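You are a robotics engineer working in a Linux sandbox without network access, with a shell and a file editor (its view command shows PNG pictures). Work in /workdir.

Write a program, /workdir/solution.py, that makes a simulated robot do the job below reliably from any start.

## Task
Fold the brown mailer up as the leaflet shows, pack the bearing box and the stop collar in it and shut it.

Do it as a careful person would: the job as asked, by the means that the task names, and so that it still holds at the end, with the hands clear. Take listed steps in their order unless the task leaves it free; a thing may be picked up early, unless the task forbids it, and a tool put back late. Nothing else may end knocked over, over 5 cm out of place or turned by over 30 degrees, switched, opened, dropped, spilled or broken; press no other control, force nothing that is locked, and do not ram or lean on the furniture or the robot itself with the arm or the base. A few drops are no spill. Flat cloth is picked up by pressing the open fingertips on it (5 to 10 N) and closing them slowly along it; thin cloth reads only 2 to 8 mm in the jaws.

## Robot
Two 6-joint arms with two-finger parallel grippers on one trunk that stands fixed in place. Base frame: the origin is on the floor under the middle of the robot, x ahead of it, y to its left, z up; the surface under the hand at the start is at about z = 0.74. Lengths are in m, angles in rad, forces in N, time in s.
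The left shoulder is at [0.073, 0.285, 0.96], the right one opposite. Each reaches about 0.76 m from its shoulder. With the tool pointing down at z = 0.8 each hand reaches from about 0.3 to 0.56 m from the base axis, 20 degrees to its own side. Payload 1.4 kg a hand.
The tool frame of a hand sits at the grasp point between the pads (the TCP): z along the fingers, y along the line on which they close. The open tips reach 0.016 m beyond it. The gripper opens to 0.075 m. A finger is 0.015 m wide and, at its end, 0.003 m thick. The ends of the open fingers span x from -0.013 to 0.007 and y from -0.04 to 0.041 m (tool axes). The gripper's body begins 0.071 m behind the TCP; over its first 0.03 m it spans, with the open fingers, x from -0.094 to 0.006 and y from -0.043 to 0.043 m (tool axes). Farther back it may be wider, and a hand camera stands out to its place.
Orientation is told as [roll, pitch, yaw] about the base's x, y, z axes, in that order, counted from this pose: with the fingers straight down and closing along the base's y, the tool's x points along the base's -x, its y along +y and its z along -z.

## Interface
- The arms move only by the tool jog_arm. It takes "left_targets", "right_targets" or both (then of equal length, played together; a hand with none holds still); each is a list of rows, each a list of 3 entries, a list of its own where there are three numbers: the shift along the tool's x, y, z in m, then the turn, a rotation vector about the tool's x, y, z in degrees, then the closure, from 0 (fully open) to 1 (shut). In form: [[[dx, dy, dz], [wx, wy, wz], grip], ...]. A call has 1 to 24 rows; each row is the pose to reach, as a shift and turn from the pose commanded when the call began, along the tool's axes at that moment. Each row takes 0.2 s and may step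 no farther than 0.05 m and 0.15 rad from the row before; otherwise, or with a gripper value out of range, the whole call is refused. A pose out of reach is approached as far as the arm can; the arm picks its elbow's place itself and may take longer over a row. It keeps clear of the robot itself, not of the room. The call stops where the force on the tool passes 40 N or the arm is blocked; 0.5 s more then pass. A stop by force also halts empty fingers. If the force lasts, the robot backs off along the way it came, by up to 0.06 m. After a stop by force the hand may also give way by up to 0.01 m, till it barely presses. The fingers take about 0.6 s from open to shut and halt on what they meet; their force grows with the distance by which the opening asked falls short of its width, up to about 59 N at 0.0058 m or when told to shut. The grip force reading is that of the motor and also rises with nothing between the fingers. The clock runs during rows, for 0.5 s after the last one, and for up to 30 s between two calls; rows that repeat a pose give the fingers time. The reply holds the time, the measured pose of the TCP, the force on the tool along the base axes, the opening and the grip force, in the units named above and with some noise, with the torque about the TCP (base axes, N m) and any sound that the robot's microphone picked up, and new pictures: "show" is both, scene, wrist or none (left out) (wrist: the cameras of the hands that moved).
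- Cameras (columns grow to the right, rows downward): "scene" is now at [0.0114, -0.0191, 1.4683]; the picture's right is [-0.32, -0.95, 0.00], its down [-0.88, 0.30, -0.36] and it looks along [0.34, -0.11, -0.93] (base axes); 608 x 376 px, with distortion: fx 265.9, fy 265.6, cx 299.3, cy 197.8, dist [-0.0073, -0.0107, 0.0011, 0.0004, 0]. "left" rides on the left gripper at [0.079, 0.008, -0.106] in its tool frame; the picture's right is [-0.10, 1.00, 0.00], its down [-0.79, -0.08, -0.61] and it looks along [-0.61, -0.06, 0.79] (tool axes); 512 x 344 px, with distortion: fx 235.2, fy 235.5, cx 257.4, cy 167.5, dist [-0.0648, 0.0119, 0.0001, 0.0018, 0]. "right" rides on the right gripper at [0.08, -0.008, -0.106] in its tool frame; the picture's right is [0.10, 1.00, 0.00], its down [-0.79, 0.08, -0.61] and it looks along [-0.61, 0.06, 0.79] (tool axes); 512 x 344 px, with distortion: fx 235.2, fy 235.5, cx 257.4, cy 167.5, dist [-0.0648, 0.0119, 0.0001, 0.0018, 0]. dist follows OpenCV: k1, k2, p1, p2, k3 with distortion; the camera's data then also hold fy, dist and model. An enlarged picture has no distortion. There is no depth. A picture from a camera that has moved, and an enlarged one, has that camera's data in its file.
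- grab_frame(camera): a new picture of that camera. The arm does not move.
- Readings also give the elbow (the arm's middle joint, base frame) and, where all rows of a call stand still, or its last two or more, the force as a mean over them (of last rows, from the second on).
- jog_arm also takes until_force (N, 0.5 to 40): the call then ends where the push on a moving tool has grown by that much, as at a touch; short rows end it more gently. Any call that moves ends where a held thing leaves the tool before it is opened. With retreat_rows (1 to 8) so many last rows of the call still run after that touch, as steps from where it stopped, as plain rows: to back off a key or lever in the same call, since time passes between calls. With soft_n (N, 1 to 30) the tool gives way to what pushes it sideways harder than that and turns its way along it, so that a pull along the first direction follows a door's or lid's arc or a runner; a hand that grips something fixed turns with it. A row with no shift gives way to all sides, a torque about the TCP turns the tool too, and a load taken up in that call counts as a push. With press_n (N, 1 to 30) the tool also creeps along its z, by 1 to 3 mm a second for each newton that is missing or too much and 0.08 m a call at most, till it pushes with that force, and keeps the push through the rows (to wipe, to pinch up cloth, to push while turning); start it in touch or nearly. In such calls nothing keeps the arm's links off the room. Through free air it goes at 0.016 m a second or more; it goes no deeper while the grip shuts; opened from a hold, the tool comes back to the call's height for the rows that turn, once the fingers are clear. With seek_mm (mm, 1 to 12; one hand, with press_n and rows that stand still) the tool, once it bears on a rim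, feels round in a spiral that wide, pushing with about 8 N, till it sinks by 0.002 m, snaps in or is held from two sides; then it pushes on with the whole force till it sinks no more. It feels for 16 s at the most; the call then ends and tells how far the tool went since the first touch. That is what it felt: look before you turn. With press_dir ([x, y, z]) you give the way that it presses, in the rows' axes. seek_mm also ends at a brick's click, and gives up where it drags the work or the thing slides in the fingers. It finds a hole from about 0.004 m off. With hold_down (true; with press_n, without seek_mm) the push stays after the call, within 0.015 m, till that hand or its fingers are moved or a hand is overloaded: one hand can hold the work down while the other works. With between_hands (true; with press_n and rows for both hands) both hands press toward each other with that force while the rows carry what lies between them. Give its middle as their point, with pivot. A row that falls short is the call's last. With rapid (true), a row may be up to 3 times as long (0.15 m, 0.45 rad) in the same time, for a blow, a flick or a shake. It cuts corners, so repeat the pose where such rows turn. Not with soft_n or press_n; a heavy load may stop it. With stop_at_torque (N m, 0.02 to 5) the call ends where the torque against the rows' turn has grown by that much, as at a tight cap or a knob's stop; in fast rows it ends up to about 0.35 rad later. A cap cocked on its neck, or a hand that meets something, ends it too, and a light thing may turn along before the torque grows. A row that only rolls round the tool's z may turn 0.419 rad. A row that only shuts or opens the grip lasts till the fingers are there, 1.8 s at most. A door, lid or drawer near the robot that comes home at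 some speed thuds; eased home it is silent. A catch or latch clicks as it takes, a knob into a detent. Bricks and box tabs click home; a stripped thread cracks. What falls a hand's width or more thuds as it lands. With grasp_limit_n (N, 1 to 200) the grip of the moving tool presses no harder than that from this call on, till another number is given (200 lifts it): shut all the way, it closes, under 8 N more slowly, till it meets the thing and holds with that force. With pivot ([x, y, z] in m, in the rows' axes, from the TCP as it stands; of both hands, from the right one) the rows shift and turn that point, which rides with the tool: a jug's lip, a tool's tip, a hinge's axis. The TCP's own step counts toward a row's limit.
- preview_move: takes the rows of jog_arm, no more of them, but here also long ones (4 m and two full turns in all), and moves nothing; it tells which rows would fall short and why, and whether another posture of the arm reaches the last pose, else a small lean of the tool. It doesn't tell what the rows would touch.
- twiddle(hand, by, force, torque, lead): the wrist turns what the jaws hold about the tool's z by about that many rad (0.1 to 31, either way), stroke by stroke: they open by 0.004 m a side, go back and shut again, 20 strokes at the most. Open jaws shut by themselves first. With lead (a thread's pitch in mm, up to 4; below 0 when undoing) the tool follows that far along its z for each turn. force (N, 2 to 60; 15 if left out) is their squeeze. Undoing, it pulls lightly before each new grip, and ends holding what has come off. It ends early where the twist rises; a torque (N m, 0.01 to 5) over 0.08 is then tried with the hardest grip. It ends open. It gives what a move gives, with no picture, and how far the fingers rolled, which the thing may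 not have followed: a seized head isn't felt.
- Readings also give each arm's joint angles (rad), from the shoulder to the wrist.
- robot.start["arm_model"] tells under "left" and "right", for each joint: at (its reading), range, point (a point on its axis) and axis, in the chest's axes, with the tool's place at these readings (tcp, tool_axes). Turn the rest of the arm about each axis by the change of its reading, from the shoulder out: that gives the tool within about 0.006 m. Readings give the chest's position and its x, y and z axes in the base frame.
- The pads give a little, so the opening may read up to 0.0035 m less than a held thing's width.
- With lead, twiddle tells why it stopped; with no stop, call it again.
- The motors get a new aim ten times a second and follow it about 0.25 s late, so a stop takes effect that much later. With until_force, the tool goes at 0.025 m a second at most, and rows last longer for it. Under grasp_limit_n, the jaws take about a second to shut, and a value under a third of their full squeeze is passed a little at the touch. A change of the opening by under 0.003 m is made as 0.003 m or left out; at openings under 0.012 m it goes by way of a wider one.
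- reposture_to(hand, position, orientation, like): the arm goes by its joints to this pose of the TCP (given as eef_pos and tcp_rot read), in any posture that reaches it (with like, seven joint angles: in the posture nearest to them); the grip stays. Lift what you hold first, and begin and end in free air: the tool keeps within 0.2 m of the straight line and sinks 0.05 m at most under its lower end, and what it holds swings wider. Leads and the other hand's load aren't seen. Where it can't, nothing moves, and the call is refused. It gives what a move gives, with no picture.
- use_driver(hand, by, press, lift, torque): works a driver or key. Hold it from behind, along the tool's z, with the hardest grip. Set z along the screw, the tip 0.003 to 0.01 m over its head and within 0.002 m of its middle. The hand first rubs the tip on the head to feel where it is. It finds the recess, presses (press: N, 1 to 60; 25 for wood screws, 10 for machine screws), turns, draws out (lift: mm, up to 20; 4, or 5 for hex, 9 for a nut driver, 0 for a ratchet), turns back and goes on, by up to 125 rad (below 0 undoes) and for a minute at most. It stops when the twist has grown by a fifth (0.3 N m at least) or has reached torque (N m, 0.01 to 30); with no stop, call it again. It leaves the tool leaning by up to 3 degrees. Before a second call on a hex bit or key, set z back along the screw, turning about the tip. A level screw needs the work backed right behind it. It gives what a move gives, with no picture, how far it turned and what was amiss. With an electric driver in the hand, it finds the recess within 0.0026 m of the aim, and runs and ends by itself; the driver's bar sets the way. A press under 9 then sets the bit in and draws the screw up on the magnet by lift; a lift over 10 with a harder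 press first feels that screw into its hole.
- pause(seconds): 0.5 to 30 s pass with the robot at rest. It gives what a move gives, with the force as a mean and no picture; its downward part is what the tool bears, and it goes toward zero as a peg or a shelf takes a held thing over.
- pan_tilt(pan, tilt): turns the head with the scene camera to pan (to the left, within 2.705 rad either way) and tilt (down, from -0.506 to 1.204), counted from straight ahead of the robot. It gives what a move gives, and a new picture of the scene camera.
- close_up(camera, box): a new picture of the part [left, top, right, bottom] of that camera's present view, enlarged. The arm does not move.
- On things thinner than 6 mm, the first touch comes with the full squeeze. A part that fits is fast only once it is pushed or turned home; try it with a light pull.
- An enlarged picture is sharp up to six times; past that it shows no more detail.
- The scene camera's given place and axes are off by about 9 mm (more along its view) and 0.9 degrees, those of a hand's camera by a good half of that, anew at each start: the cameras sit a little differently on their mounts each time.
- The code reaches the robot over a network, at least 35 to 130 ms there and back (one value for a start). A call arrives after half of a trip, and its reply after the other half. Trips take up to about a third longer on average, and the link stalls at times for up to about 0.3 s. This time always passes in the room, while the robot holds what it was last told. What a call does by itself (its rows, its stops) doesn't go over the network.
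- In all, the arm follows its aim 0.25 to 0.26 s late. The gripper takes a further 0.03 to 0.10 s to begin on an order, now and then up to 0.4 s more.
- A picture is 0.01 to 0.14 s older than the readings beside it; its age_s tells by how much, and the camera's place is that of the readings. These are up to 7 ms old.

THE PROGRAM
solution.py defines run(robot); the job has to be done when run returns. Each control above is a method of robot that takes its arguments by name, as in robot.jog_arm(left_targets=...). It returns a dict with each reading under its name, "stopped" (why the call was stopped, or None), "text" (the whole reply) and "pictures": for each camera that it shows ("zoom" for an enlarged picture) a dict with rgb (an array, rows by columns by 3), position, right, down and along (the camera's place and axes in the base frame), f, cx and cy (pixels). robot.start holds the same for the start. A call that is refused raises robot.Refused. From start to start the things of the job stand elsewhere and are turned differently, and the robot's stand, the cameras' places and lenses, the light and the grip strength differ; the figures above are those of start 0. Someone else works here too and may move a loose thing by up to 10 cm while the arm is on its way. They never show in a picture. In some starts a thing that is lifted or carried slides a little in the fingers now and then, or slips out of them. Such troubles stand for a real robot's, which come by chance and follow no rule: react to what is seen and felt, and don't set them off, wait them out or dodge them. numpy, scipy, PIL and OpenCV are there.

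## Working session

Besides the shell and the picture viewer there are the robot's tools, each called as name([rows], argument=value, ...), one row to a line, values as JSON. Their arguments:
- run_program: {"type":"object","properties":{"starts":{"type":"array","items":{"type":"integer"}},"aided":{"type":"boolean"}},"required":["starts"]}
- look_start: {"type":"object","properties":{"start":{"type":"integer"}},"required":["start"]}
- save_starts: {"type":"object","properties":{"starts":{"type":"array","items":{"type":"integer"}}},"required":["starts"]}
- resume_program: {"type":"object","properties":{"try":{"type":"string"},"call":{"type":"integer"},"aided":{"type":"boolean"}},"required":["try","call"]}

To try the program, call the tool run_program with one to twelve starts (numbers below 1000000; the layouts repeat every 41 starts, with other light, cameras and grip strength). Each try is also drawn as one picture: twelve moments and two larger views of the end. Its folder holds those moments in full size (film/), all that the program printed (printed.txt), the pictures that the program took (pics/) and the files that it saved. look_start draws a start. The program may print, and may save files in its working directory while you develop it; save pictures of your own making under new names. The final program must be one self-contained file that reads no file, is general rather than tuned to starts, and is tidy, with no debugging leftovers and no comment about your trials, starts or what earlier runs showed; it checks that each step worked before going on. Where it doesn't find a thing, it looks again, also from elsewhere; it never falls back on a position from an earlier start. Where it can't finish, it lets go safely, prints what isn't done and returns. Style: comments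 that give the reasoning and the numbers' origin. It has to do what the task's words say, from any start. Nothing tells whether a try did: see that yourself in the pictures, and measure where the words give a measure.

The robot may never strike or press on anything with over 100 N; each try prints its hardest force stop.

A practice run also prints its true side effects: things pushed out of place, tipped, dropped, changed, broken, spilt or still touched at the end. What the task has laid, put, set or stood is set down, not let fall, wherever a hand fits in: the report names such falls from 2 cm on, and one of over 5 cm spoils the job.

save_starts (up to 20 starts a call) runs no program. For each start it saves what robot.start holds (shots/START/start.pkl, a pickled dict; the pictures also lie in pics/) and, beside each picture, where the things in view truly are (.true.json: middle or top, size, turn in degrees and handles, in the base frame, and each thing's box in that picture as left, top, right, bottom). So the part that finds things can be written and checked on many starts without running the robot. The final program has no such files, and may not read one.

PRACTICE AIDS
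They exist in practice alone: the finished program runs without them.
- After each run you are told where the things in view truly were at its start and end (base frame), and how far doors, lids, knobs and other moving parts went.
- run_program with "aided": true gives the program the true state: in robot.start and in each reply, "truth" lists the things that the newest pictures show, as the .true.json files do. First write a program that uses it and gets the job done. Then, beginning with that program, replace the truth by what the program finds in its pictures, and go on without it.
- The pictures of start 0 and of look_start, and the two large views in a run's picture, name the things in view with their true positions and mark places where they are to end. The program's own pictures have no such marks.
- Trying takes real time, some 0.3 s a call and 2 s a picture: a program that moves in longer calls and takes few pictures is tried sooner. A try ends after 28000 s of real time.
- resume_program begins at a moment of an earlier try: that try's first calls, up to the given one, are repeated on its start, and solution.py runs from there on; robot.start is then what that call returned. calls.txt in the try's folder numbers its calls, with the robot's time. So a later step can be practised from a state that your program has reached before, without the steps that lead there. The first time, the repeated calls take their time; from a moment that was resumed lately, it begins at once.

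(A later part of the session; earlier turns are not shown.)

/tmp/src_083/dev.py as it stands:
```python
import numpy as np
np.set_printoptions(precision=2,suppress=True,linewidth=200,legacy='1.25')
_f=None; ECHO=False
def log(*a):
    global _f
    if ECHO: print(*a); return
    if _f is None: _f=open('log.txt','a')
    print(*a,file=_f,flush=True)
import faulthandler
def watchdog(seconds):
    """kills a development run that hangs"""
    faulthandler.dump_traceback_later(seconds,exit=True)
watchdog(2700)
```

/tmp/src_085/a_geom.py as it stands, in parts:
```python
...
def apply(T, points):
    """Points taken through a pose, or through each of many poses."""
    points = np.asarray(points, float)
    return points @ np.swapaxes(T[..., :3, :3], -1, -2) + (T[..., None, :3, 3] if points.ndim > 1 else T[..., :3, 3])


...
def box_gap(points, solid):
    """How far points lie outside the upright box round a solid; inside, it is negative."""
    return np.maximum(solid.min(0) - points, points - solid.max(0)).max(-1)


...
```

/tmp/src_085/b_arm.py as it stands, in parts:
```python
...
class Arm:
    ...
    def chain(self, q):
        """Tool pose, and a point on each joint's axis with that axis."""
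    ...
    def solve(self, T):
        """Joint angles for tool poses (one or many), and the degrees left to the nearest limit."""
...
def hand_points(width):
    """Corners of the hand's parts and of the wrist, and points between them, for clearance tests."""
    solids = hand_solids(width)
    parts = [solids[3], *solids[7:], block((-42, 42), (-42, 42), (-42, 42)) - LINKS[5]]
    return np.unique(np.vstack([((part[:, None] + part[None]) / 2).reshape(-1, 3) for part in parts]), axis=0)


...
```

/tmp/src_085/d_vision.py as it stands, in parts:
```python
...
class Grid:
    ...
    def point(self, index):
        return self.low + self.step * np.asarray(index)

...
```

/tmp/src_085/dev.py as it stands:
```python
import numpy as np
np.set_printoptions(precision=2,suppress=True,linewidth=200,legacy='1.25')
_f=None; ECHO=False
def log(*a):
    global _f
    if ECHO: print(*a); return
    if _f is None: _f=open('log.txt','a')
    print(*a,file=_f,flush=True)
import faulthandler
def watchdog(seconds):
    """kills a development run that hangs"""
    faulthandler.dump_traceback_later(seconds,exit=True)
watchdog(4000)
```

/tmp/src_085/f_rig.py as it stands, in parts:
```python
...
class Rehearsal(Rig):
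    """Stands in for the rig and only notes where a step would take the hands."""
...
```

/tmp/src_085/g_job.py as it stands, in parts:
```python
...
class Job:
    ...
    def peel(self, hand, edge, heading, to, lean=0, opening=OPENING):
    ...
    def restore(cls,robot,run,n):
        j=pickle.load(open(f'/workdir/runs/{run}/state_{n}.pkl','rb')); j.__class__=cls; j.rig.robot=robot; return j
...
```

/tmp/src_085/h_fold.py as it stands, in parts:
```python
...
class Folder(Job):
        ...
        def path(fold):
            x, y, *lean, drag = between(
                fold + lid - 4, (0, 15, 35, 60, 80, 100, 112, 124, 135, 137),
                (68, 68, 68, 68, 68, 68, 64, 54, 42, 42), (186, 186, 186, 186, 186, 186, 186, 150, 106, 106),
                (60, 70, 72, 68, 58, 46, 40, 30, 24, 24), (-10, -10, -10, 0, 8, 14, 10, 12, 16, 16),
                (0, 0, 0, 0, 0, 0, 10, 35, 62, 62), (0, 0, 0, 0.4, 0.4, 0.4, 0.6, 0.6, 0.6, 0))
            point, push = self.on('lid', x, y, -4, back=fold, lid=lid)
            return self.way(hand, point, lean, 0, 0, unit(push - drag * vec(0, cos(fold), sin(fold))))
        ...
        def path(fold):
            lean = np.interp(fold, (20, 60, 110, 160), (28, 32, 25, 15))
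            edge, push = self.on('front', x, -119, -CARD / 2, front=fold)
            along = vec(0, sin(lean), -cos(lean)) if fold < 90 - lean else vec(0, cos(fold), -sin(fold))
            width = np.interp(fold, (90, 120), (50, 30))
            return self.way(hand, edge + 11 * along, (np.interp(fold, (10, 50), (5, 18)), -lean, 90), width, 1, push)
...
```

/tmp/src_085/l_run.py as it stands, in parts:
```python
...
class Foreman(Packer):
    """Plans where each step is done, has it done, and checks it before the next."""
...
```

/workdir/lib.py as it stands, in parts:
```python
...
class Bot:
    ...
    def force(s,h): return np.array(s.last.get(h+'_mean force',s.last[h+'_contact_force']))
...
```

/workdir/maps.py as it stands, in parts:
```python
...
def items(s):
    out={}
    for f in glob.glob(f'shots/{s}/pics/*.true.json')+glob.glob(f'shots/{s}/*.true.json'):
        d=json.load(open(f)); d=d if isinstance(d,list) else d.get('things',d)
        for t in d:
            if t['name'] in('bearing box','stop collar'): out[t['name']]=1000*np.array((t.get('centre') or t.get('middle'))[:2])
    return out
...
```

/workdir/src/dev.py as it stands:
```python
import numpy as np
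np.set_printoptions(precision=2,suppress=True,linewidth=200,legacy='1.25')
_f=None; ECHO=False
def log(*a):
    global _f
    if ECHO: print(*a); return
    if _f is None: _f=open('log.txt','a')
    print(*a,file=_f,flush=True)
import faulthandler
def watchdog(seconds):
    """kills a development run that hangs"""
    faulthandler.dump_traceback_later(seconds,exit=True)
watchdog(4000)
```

```bash
cd /workdir; for s in 3 7 12 10 9; do grep -B1 -m1 " pinned " runs/085_start$s/log.txt | head -1 | tr -s ' ' | cut -c1-150; done; sed -i 's/best=(dp,dr,dq,np.linalg.norm(w.force),gap,gm,arm.solve(A)\[1\])/best=(dp,dr,dq,np.linalg.norm(w.force),gap,A[2,3]-B[2,3],arm.solve(A)[1])/' /tmp/defl.py; timeout 500 python /tmp/defl.py | head -26 | cut -c1-140
```

```text
153 287s crease 21 152.3 156.8 r [52.6 -3.4 31.4] e[-1. -2. -3.] F[-2. 7.2 17.4] w0.0 | BW=153 LBE=-44 lid=2 RBE=-44 RLW=22 M[401, 18, 741] -108.0
140 280s crease 21 150.6 156.2 r [44.5 -2.7 33.4] e[ 2. -3. -3.] F[-0.8 6.9 17.4] w0.0 | BW=151 FW=37 LBE=-36 lid=2 RBE=-36 RLW=22 M[401, -29, 741] -1
140 296s crease 22 155.0 159.8 r [43.8 -8.8 30.5] e[-1. -4. -4.] F[-1.5 6.7 18.1] w0.0 | BW=157 FW=38 LBE=-56 lid=2 RBE=-56 RLW=21 M[414, -62, 741] -1
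141 289s crease 23 151.8 156.9 r [56. -1. 30.9] e[-0. -3. -3.] F[-2.1 7.2 18.5] w0.0 | BW=154 LBE=-44 lid=2 RBE=-44 RLW=21 M[452, -48, 741] -101.0
135 270s crease 22 154.0 159.7 r [48.2 -4.3 29.7] e[ 0. -3. -5.] F[-1. 6.9 17.2] w0.0 | BW=156 FW=38 LBE=-51 lid=2 RBE=-51 RLW=21 M[448, -91, 741] -10
start3 135 ('fold_back', 'right') right dp 191 dr 42 [ 5. 11. 10. 20. -2.  2.] F36 gap 64 -53 m 26 [ 408.   17. -107.]
start7 123 ('fold_back', 'right') right dp 177 dr 40 [ 5. 11. 10. 18. -0.  2.] F36 gap 89 -45 m 22 [ 412.  -30. -106.]
start12 121 ('fold_back', 'right') right dp 175 dr 40 [ 4. 11. 10. 18.  1.  1.] F36 gap 100 -42 m 21 [ 424.  -65. -106.]
start10 124 ('fold_back', 'right') right dp 173 dr 41 [ 4. 12.  9. 18.  5.  1.] F36 gap 151 -61 m 7 [ 457.  -46. -100.]
start9 117 ('fold_back', 'right') right dp 171 dr 40 [ 3. 12. 10. 18.  3.  2.] F36 gap 149 -51 m 9 [453. -91. -99.]
start13 123 ('fold_back', 'right') right dp 164 dr 39 [ 4. 12.  9. 17.  3.  1.] F36 gap 155 -56 m 5 [449. -63. -99.]
start2 112 ('fold_back', 'left') left dp 163 dr 37 [-4. 12.  9. 16. -4. -0.] F36 gap 154 -62 m 6 [441.  40. -81.]
start0 121 ('fold_back', 'right') right dp 161 dr 37 [ 4. 12.  9. 16.  3.  0.] F36 gap 139 -54 m 10 [ 429.  -45. -101.]
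start9 52 ('lift_back', 'right') right dp 154 dr 26 [-1.  9.  5. 11.  4. -2.] F26 gap 121 -86 m 42 [341.  14. -95.]
start3 172 ('fold_front', 'right') right dp 154 dr 24 [-5. 10.  6.  5.  9. -2.] F36 gap 105 -91 m 42 [ 401.   16. -108.]
start11 120 ('fold_back', 'right') right dp 151 dr 35 [ 4. 12.  9. 14.  5. -0.] F36 gap 163 -59 m 5 [ 442.  -75. -100.]
start8 61 ('lift_back', 'right') left dp 149 dr 26 [-1.  8.  4. 13.  5. -3.] F24 gap 31 -93 m 59 [ 376. -122. -102.]
start8 110 ('lift_back', 'right') left dp 149 dr 26 [-1.  8.  4. 12.  5. -3.] F24 gap 27 -94 m 59 [ 371. -127. -101.]
start8 91 ('lift_back', 'right') left dp 148 dr 26 [-1.  8.  4. 12.  5. -3.] F24 gap 26 -92 m 60 [ 370. -122. -101.]
start8 140 ('lift_back', 'right') left dp 147 dr 26 [-1.  8.  4. 12.  5. -3.] F24 gap 26 -92 m 60 [ 370. -121. -100.]
start13 63 ('lift_back', 'right') right dp 147 dr 24 [-0.  9.  5.  9.  6. -2.] F26 gap 156 -89 m 36 [351. -32. -89.]
start3 63 ('lift_back', 'right') right dp 147 dr 27 [-1.  8.  5. 12.  3. -3.] F26 gap 86 -70 m 58 [ 358.   18. -116.]
start12 53 ('lift_back', 'right') right dp 144 dr 25 [-1.  9.  5. 11.  4. -2.] F26 gap 87 -75 m 50 [301.  38. -95.]
start0 324 ('press_home', 'left') left dp 144 dr 22 [ 0. 11.  7. -0. 12. -1.] F34 gap 156 -113 m 22 [466. -44. -92.]
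start11 322 ('press_home', 'left') left dp 142 dr 21 [ 0. 12.  7. -0. 11. -1.] F34 gap 152 -112 m 20 [464. -64. -90.]
start7 53 ('lift_back', 'right') right dp 141 dr 25 [-1.  9.  5. 10.  3. -2.] F26 gap 83 -73 m 50 [301.  47. -99.]
start13 325 ('press_home', 'left') left dp 140 dr 24 [ 0. 11.  7.  3. 12. -1.] F34 gap 139 -97 m 36 [462.   0. -93.]
start7 320 ('press_home', 'left') left dp 139 dr 21 [ 0. 11.  7.  0. 11. -1.] F34 gap 151 -107 m 23 [460. -50. -92.]
start9 90 ('lift_front', 'right') left dp 139 dr 19 [-2. 10.  6.  3. -2. -0.] F28 gap 166 -101 m 20 [454. -91. -99.]
start10 327 ('press_home', 'left') left dp 139 dr 24 [ 0. 11.  7.  2. 14. -1.] F34 gap 135 -98 m 38 [457.   2. -92.]
start10 59 ('lift_back', 'right') right dp 138 dr 24 [-0.  8.  5.  9.  8. -3.] F26 gap 134 -77 m 51 [ 359. -119.  -99.]
```

```bash
cd /workdir; cat > /tmp/defl2.py <<'E'
import sys,glob,re; sys.path.insert(0,'/workdir/src')
from l_run import *
import dev; dev.ECHO=False; dev.watchdog(500)
rows=[]
for run in sorted(glob.glob('runs/085_start*')):
    txt=open(run+'/log.txt').read()
    for n,name in re.findall(r'SAVED (\d+) before (\w+)',txt):
        if name=='pack': continue
        j=Foreman.restore(None,run[5:],int(n))
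        step=j.scripts[j.k].step
        d=copy(j); d.rig=Rehearsal(j.rig); d.angles=dict(j.angles); d.rest=d.locate=lambda *_:None
        getattr(d,step[0])(*step[1:])
        for hand,ways in d.rig.noted.items():
            best=None
            for w in ways:
                if np.linalg.norm(w.force)>30 and step[0] in('fold_back','fold_front','side_wall','press_home'): continue
                arm=j.rig.arms[hand]; A=arm.aim(w.pose,w.point,w.force); q=arm.solve(A)[0]; T,P,_=arm.chain(q)
                g=box_gap(np.array([P[3],P[4]]),BODY); gh=box_gap(apply(A,hand_points(OPENING)),BODY).min()
                if best is None or g.min()<best[0]: best=(g.min(),g.round(),P[3].round(),P[4].round(),round(gh),round(np.linalg.norm(w.force)),q.round())
            if best: rows.append((best[0],run[9:],n,step,hand,best,j.place))
rows.sort(key=lambda r:r[0])
for r in rows[:16]: print(r[1],r[2],r[3],r[4],*r[5][1:],r[6].round())
print()
for r in rows:
    if r[1]=='start12' and r[3][0]=='side_wall': print(r[1],r[2],r[3],r[4],*r[5][1:],r[6].round())
j=Foreman.restore(None,'085_start12',342)
d=copy(j); d.rig=Rehearsal(j.rig); d.peel('right',(226,-28),0,32,24,68)
for w in d.rig.noted['right'][:6]:
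    arm=j.rig.arms['right']; A=arm.aim(w.pose,w.point,w.force); q=arm.solve(A)[0]; T,P,_=arm.chain(q); H=apply(A,hand_points(OPENING))
    print(w.point.round(),w.force.round(),'tcp',A[:3,3].round(),'P',P[2].round(),P[3].round(),P[4].round(),q.round(),H[H[:,0].argmin()].round())
E
timeout 550 python /tmp/defl2.py; cat src/a_geom.py | sed -n 1,114p | grep -n "def box_gap" -A8
```

```text
start3 527 ('shut', 'right') right [28. 83.] [ 192. -185.  948.] [ 247. -137.  942.] 20 0 [ 41.  26. 159. -90.  10. -78.] [355. -42. -94.]
start3 209 ('ear_in', 'right', 'back') right [ 50. 101.] [ 214. -227.  927.] [ 265. -203.  879.] 31 0 [ 25.  34. 159. -63.  -1. 100.] [352. -45. -99.]
start7 53 ('lift_back', 'right') left [52. 65.] [216. 158. 955.] [229. 146. 883.] -4 24 [-42.  27. 150. -11.  18.  48.] [301.  47. -99.]
start0 463 ('shut', 'right') right [ 58. 114.] [ 222. -163.  947.] [ 278. -116.  934.] 48 0 [ 40.  29. 150. -79.   5. -85.] [358. -15. -90.]
start0 52 ('lift_back', 'right') left [59. 72.] [223.  81. 942.] [236.  64. 871.] 8 24 [-53.  36. 135.  -8.   9.  40.] [319. -29. -92.]
start10 471 ('shut', 'right') right [ 60. 117.] [ 224. -170.  947.] [ 281. -124.  938.] 51 0 [ 39.  29. 151. -83.   0. -80.] [371. -15. -90.]
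start12 53 ('lift_back', 'right') left [60. 72.] [224. 145. 952.] [236. 134. 880.] 8 24 [-43.  29. 147.  -8.  12.  48.] [301.  38. -95.]
start12 90 ('lift_front', 'right') right [65. 75.] [227.  -2. 990.] [239.  19. 920.] 16 0 [ 61.  35. 116.   9.  21. -35.] [443.  37. -92.]
start9 90 ('lift_front', 'right') right [65. 84.] [229. -99. 990.] [248. -77. 922.] 21 0 [ 50.  24. 137.  -4.  22. -36.] [454. -91. -99.]
start9 101 ('lift_front', 'right') right [65. 82.] [228. -96. 990.] [246. -74. 922.] 19 0 [ 51.  24. 137.  -3.  22. -34.] [ 452.  -90. -100.]
start7 474 ('shut', 'right') right [ 66. 122.] [ 230. -157.  952.] [ 286. -109.  941.] 58 0 [ 40.  28. 148. -78.   5. -86.] [377. -10. -90.]
start2 475 ('shut', 'left') left [ 67. 122.] [231. 151. 945.] [286. 102. 933.] 56 0 [-41.  31. 146. -78.  -2.  85.] [361.  -4. -92.]
start7 90 ('lift_front', 'right') right [67. 77.] [230.  10. 992.] [241.  31. 922.] 19 0 [ 61.  37. 113.  12.  23. -33.] [443.  41. -93.]
start7 101 ('lift_front', 'right') right [68. 79.] [232.  12. 992.] [243.  32. 922.] 21 0 [ 61.  37. 112.  13.  23. -33.] [444.  42. -93.]
start11 476 ('shut', 'right') right [ 68. 126.] [ 232. -173.  946.] [ 290. -130.  931.] 60 0 [ 36.  30. 150. -78.   1. -84.] [367. -26. -93.]
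start0 90 ('lift_front', 'right') right [69. 88.] [ 233. -117.  986.] [252. -96. 917.] 28 0 [ 47.  23. 140.  -6.  15. -52.] [439. -58. -86.]

start12 387 ('side_wall', 'right') right [109. 115.] [ 273. -237.  964.] [ 279. -235.  890.] -25 26 [ 16.  25. 148.   3.  14.  25.] [ 440.  -29. -106.]
start12 342 ('side_wall', 'right') right [111. 116.] [ 275. -215.  962.] [ 280. -213.  888.] -23 26 [ 21.  27. 146.   4.  14.  27.] [ 428.  -11. -103.]
start12 372 ('side_wall', 'right') right [112. 116.] [ 276. -219.  962.] [ 280. -218.  888.] -24 26 [ 21.  26. 146.   4.  15.  29.] [ 439.  -13. -106.]
start12 357 ('side_wall', 'right') right [112. 117.] [ 276. -217.  962.] [ 281. -215.  888.] -23 26 [ 21.  27. 145.   5.  15.  29.] [ 438.  -13. -105.]
start12 294 ('side_wall', 'left') right [188. 213.] [ 352. -115. 1086.] [ 377.  -98. 1018.] 159 0 [ 32.  23. 109.  24. -15. -44.] [ 426.  -13. -103.]
start12 294 ('side_wall', 'left') left [207. 223.] [ 371.  104. 1111.] [ 387.   93. 1039.] 93 0 [-32.  25.  99.  40.  -8. -19.] [ 426.  -13. -103.]
start12 342 ('side_wall', 'right') left [258. 255.] [422.  70. 927.] [419.  72. 853.] 165 22 [-32.  58.  89.  36.  19.  67.] [ 428.  -11. -103.]
start12 357 ('side_wall', 'right') left [271. 267.] [435.  66. 923.] [431.  68. 849.] 174 22 [-32.  61.  83.  40.  20.  70.] [ 438.  -13. -105.]
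start12 372 ('side_wall', 'right') left [273. 269.] [437.  66. 922.] [433.  68. 849.] 176 22 [-32.  62.  83.  40.  20.  70.] [ 439.  -13. -106.]
start12 387 ('side_wall', 'right') left [273. 269.] [437.  50. 920.] [433.  53. 846.] 176 22 [-34.  63.  79.  41.  20.  69.] [ 440.  -29. -106.]
[ 357. -197.  814.] [0. 0. 0.] tcp [ 345. -195.  830.] P [ 104. -282. 1223.] [ 289. -206. 1068.] [ 315. -196.  999.] [ 22.   6. 136.  16.  11.  29.] [ 195. -200.  910.]
[ 357. -197.  756.] [0. 0. 0.] tcp [ 344. -195.  772.] P [ 149. -264. 1213.] [ 288. -207. 1010.] [ 314. -196.  942.] [ 22.  17. 141.   0.  11.  29.] [ 194. -200.  852.]
[ 357. -197.  737.] [0. 0. 0.] tcp [ 344. -195.  753.] P [ 166. -257. 1206.] [ 288. -207.  991.] [ 314. -196.  923.] [ 22.  21. 141.  -5.  11.  29.] [ 194. -200.  833.]
[ 360. -181.  738.] [  3.  -0. -26.] tcp [ 270. -232.  720.] P [ 187. -249. 1197.] [ 277. -213.  964.] [ 284. -210.  890.] [ 22.  26. 145.   3.  12.  28.] [ 146. -225.  836.]
[ 360. -181.  738.] [  3.  -0. -26.] tcp [ 270. -232.  720.] P [ 187. -249. 1197.] [ 277. -213.  964.] [ 284. -210.  890.] [ 22.  26. 145.   3.  12.  28.] [ 146. -225.  836.]
[ 360. -181.  738.] [  3.  -0. -26.] tcp [ 270. -231.  720.] P [ 188. -248. 1196.] [ 278. -212.  964.] [ 285. -209.  890.] [ 22.  26. 145.   3.  12.  28.] [ 146. -224.  836.]
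107:def box_gap(points, solid):
108-    """How far points lie outside the upright box round a solid; inside, it is negative."""
109-    return np.maximum(solid.min(0) - points, points - solid.max(0)).max(-1)
110-
111-
112-def between(value, knots, *columns):
113-    """Each column of a table, interpolated at value."""
114-    return vec(*(np.interp(value, knots, column) for column in columns))
```

```bash
cd /workdir; cat src/a_geom.py; cat /tmp/ed14.py; cat /tmp/m8.py
```

```text
from dev import log  #DEV
from contextlib import suppress
from copy import copy
from functools import lru_cache

import cv2
import numpy as np
from scipy.optimize import least_squares
from scipy.spatial.transform import Rotation

TABLE = 740.0                       # height of the bench top in the base frame
SIDE = {'left': 1, 'right': -1}     # sign of each shoulder's y in the base frame
OTHER = {'left': 'right', 'right': 'left'}
UP = np.array([0.0, 0.0, 1.0])


class Failed(Exception):
    """A step did not work out and cannot be repeated with any hope."""


class Missed(Exception):
    """A move went otherwise than planned; the step may be tried again after a look."""


# ---------------------------------------------------------------- geometry

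def vec(*v):
    return np.array(v, float)


def unit(v):
    return np.asarray(v, float) / np.linalg.norm(v)


def sin(deg):
    return np.sin(np.radians(deg))


def cos(deg):
    return np.cos(np.radians(deg))


def angle(y, x):
    return np.degrees(np.arctan2(y, x))


def wrap(deg):
    return (deg + 180) % 360 - 180


def turn(axis, deg):
    """Rotation about axis 0, 1 or 2."""
    i, j = (axis + 1) % 3, (axis + 2) % 3
    R = np.eye(3)
    R[i, i] = R[j, j] = cos(deg)
    R[j, i] = sin(deg)
    R[i, j] = -R[j, i]
    return R


def rot(v):
    return Rotation.from_rotvec(v, degrees=True).as_matrix()


def rotvec(R):
    return Rotation.from_matrix(R).as_rotvec(degrees=True)


def pose(R=np.eye(3), p=(0, 0, 0)):
    T = np.eye(4)
    T[:3, :3], T[:3, 3] = R, p
    return T


def inverse(T):
    return pose(T[:3, :3].T, -T[:3, :3].T @ T[:3, 3])


def apply(T, points):
    """Points taken through a pose, or through each of many poses."""
    points = np.asarray(points, float)
    return points @ np.swapaxes(T[..., :3, :3], -1, -2) + (T[..., None, :3, 3] if points.ndim > 1 else T[..., :3, 3])


def nudge(v):
    """Pose of a small shift v[:3] and turn v[3:6]."""
    return pose(rot(v[3:6]), v[:3])


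def as_nudge(T):
    return np.r_[T[:3, 3], rotvec(T[:3, :3])]


def on_table(place):
    """Pose of a thing that lies on the bench at place = (x, y, yaw), or of many."""
    x, y, yaw = np.moveaxis(np.asarray(place, float), -1, 0)
    T = np.tile(pose(p=TABLE * UP), x.shape + (1, 1))
    T[..., 0, 0] = T[..., 1, 1] = cos(yaw)
    T[..., 1, 0], T[..., 0, 1], T[..., 0, 3], T[..., 1, 3] = sin(yaw), -sin(yaw), x, y
    return T


def block(xs, ys, zs):
    return np.array([(x, y, z) for x in xs for y in ys for z in zs], float)


def box_gap(points, solid):
    """How far points lie outside the upright box round a solid; inside, it is negative."""
    return np.maximum(solid.min(0) - points, points - solid.max(0)).max(-1)


def between(value, knots, *columns):
    """Each column of a table, interpolated at value."""
    return vec(*(np.interp(value, knots, column) for column in columns))
import re
def sub(f,a,b,n=1):
    p='/workdir/src/'+f; s=open(p).read()
    assert s.count(a)>=1,(f,a[:60])
    assert n!=1 or s.count(a)==1,(f,a[:60],s.count(a))
    open(p,'w').write(s.replace(a,b))
def cut(f,a,b):
    p='/workdir/src/'+f; s=open(p).read(); i=s.index(a); k=s.index(b,i); open(p,'w').write(s[:i]+s[k:]); return s[i:k]
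import sys,time; sys.path.insert(0,'/workdir'); sys.path.insert(0,'/workdir/src')
from l_run import *
import i_shut,dev,maps,l_run; i_shut.Packer=Packer
ims=[]
for s in (3,5,9):
    j=pickle.load(open(f'surv/{s}.pkl','rb')); j.__class__=Foreman; rig=j.rig; rig.bench=Bench(rig.overview,j.place); j.angles={}; j.tries=0; j.items=goods()
    for it in j.items: it.place=vec(*maps.items(s)[it.name],0)
    t=time.time(); j.map_reach(); out=[]; l_run.log=lambda *a:out.append(f'{a[3].astype(int)}{a[4]}x{a[5]}/{a[6]}')
    P=[]
    for h in('right','left'): out.append('\n   '+h[0]); P.append(j.plan(h)); out.append(round(P[-1][0]))
    _,sc,ground=max(P,key=lambda p:p[0]); g=rig.bench.grid; D=g.distance(g.fill(ground))
    sp=[j.free_spot(it,lambda p:g.lookup(D,p)) for it in j.items]
    print(s,j.place.round(),round(time.time()-t),*out,[(g.lookup(D,it.place).round(),p,g.lookup(D,p).round()) for it,p in zip(j.items,sp)])
    rig.bench.from_leaflet=1-rig.bench.behind_leaflet*1; maps.B[s]=(rig.bench,j.place); im=maps.draw(s); M=(D<=0)[:250,30:420][::-1,::-1]; im[M]=im[M]*.7+(0,60,0)
    for p in sp: i=g.index(p); cv2.circle(im,(int(419-i[1]),int(249-i[0])),7,(0,0,255),2)
    ims.append(im)
```

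```bash
cd /workdir; for s in 7 9 10 13 0 11; do echo "-- $s"; W=170 ./lg 085_start$s "^DONE \('lift_back" 16 | grep -E "touch|down|closed|tilted|MISSED" | head -6; done
```

```text
-- 7
92 touch cop 36 F [-0.6 -0.3 -5.7] tips [54.2 -122.3 3.8] [54.8 -47.3 7.6] w75.1 g 0.1 | BW=43 RLW=22 M[439, 43, 741] -93.0
93 down cop -20 F [-5.5 -1.4 -25] tips [53.7 -123.2 3.3] [54.1 -48.5 6.4] w74.8 g 0.1 | BW=43 RLW=22 M[439, 43, 741] -93.0
94 down cop -20 F [-5.2 -1.8 -25.2] tips [54.5 -123.6 2.5] [55 -48.9 5.5] w74.8 g 0.1 | BW=43 RLW=22 M[439, 43, 741] -93.0
95 closed cop -6 F [-6.2 -2.7 -23.7] tips [53.5 -120.1 2.7] [53.7 -49.5 6] w70.7 g 6.3 | BW=43 RLW=22 M[438, 43, 741] -93.0
-- 9
92 touch cop 36 F [-0.8 1 -7.7] tips [55 -122.5 2.6] [55.9 -47.6 6.3] w75.0 g 0.1 | BW=43 RLW=21 M[455, -91, 742] -99.0
93 down cop -1 F [-6.4 -3.4 -22.7] tips [51.8 -120.9 2.2] [52.4 -46.3 5.2] w74.7 g 0.1 | BW=43 RLW=21 M[455, -91, 741] -99.0
94 down cop -18 F [-6.2 -1.4 -24.4] tips [53 -123.2 1.1] [53.7 -48.6 3.3] w74.7 g 0.1 | BW=43 RLW=21 M[455, -91, 741] -99.0
95 closed cop -21 F [-6.3 -1.1 -23.4] tips [52.6 -120 1.4] [53.2 -49.3 3.6] w70.7 g 6.5 | BW=43 RLW=21 M[455, -91, 741] -99.0
-- 10
99 touch cop 34 F [-0.4 0.3 -8] tips [55 -122.8 3] [55.3 -48 6.8] w74.9 g 0.0 | BW=42 RLW=21 M[456, -47, 742] -100.0
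100 down cop 9 F [-7.4 -4.4 -22.5] tips [52.7 -120.7 1.9] [52.7 -46.2 5.5] w74.6 g 0.0 | BW=42 RLW=21 M[456, -47, 741] -100.0
101 down cop -11 F [-7.2 -2.2 -24.5] tips [53.4 -122.1 1.5] [53.5 -47.6 4.5] w74.6 g 0.0 | BW=42 RLW=21 M[456, -47, 741] -100.0
102 closed cop -19 F [-7.1 -1.4 -23.2] tips [54.6 -120.1 1.5] [54.5 -49.2 4.2] w71.0 g 8.4 | BW=42 RLW=21 M[455, -47, 741] -100.0
-- 13
98 touch cop 33 F [1.5 -0 -7.3] tips [55.3 -122.4 0.7] [56.2 -47.6 4.4] w74.9 g 0.0 | BW=38 RLW=21 M[447, -63, 742] -100.0
99 down cop 23 F [-6.1 -4.8 -21.8] tips [53.6 -119.7 0.3] [54.3 -45.3 3.8] w74.5 g 0.0 | BW=38 RLW=21 M[447, -63, 741] -100.0
100 down cop 17 F [-6.6 -4.4 -23.6] tips [53.2 -119.9 0.5] [53.9 -45.5 3.9] w74.5 g 0.1 | BW=38 RLW=21 M[447, -63, 741] -100.0
101 closed cop -4 F [-6.4 -1.6 -24.1] tips [53.8 -120.7 0.6] [54.6 -48.1 3.3] w72.7 g 7.1 | BW=38 RLW=21 M[447, -62, 741] -100.0
102 tilted cop -19 F [-4.9 7.2 -16.8] tips [53.3 -85.7 22.6] [53.4 -53 5] w37.1 g 0.1 | BW=38 FW=10 RLW=21 M[447, -62, 742] -100.0
MISSED lift_front the finger did not catch the edge of the card
-- 0
92 touch cop 37 F [-1.2 0.6 -7.1] tips [54.5 -122 2.9] [55.2 -47.1 6.5] w75.0 g 0.0 | BW=45 RLW=21 M[440, -58, 742] -86.0
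93 down cop 36 F [-5.6 -5.4 -24] tips [54.1 -118.3 3.3] [54.6 -44.1 7.3] w74.4 g 0.0 | BW=45 RLW=21 M[440, -58, 742] -86.0
94 down cop 36 F [-6.1 -4.8 -24.5] tips [54.1 -119 3.1] [54.6 -44.7 6.8] w74.4 g 0.2 | BW=45 RLW=21 M[440, -58, 741] -86.0
95 closed cop 2 F [-6.5 -1.3 -23.8] tips [54.1 -120.1 3.3] [54.6 -52.5 5.5] w67.6 g 6.0 | BW=45 RLW=21 M[438, -58, 742] -87.0
-- 11
92 touch cop 40 F [-1.2 -0.4 -4.8] tips [55.5 -121.9 2.1] [55.5 -47.4 6.1] w74.6 g 0.1 | BW=43 RLW=21 M[444, -70, 742] -98.0
93 down cop 31 F [-6.4 -5.5 -23.6] tips [56.1 -118.2 2.6] [56.1 -44.3 6.9] w74.1 g 0.1 | BW=43 RLW=21 M[444, -70, 741] -98.0
94 down cop 27 F [-6.9 -4.7 -23.6] tips [55.6 -117.8 3] [55.7 -43.9 7.2] w74.1 g 0.1 | BW=43 RLW=21 M[444, -70, 741] -98.0
95 closed cop 4 F [-6.6 -1.1 -23.9] tips [57 -119.5 2.4] [57.1 -49.6 5.3] w69.9 g 5.3 | BW=43 RLW=21 M[443, -70, 742] -98.0
```

```bash
cd /workdir; for r in 085_start{0,2,3,7,9,10,11,12,13} 083_start{0,1,4,5,6,14}; do echo -n "$r: "; grep -E "tilted|MISSED lift_front|hold |NOT DONE \('lift_front" runs/$r/log.txt | tr -s ' ' | awk '/tilted/{n++} n==2' | head -3 | sed -E 's/.*(tilted).*(tips.*w[0-9.]+).*\|(.*) M\[.*/\2\3/; s/.*hold.*\|(.*) M\[.*/hold\1/; s/MISSED.*/MISS/; s/NOT DONE.*(\{.*\}).*\|(.*) M\[.*/\1\2/' | tr '\n' ';'; echo; done
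```

```text
085_start0: tips [ 54. -115.6 42.8] [ 55.1 -62.6 9.6] w62.6 BW=45 FW=34 lid=-1 RLW=21;hold BW=45 FW=10 lid=-1;hold BW=46 FW=35;
085_start2: tips [-56.7 -62.7 6.7] [ -56.2 -112.5 37.5] w58.6 BW=44 FW=32 LLW=21 lid=-1;hold BW=44 FW=9 lid=-1;hold BW=44 FW=39 lid=-1;
085_start3: tips [ 54. -112.1 36.6] [ 54.4 -61.3 6.2] w59.2 BW=42 FW=32 RLW=21;hold BW=42 FW=8;hold BW=41 FW=38 RLW=21;
085_start7: tips [ 53.8 -92.8 30.7] [ 53.7 -51.4 8.7] w46.9 BW=43 FW=11 RLW=22;MISS;{'front': 11, 'back': 42} RLW=22;
085_start9: tips [ 50.8 -66.1 12.7] [ 50.7 -53.7 6.5] w13.9 BW=43 FW=11 lid=-1 RLW=21;MISS;{'front': 10, 'back': 40} FW=11 RLW=21;
085_start10: tips [ 54.3 -97.4 31.1] [ 54.6 -52.9 6.2] w51.0 BW=42 FW=11 lid=-1 RLW=21;MISS;{'front': 11, 'back': 40} FW=11 RLW=21;
085_start11: tips [ 58.1 -114.9 39.9] [ 58.7 -64.3 8.2] w59.7 BW=43 FW=32 RLW=21;hold BW=43 FW=8;hold BW=43 FW=39;
085_start12: tips [ 55.2 -109.9 42. ] [ 55.3 -55.7 10.5] w62.6 BW=45 FW=33 RLW=21;hold BW=45 FW=10;hold BW=44 FW=38;
085_start13: tips [ 53.3 -85.7 22.6] [ 53.4 -53. 5. ] w37.1 BW=38 FW=10 RLW=21;MISS;{'front': 9, 'back': 36} FW=10 RLW=21;
083_start0: tips [ 69.1 190.4 10.4] [124.2 189.9 42. ] w63.5 RLW=40;hold RLW=15;
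083_start1: tips [ 54.4 -110. 39.5] [ 55.4 -52.9 5.1] w66.6 BW=44 FW=36 RLW=21;hold BW=44 FW=13;hold BW=44 FW=38;
083_start4: tips [ 51. -105.4 38. ] [ 51.5 -49.8 5.6] w64.4 BW=46 FW=34 RLW=21;hold BW=46 FW=13;hold BW=46 FW=33 TF=-1;
083_start5: tips [ 49.3 -109. 38.6] [ 49.8 -49.6 4.3] w68.6 BW=43 FW=36 RLW=21;hold BW=43 FW=13;hold BW=42 FW=37 lid=-1;
083_start6: tips [ 53.5 -66.4 6.2] [ 53.5 -66.4 6.2] w0.0 BW=44 RLW=21;MISS;{'front': 1, 'back': 47} RLW=21;
083_start14: tips [ 54. -98.2 30.9] [ 54.5 -52.6 4.9] w52.5 BW=45 FW=11 RLW=21;MISS;{'front': 11, 'back': 41} FW=11 RLW=21;
```

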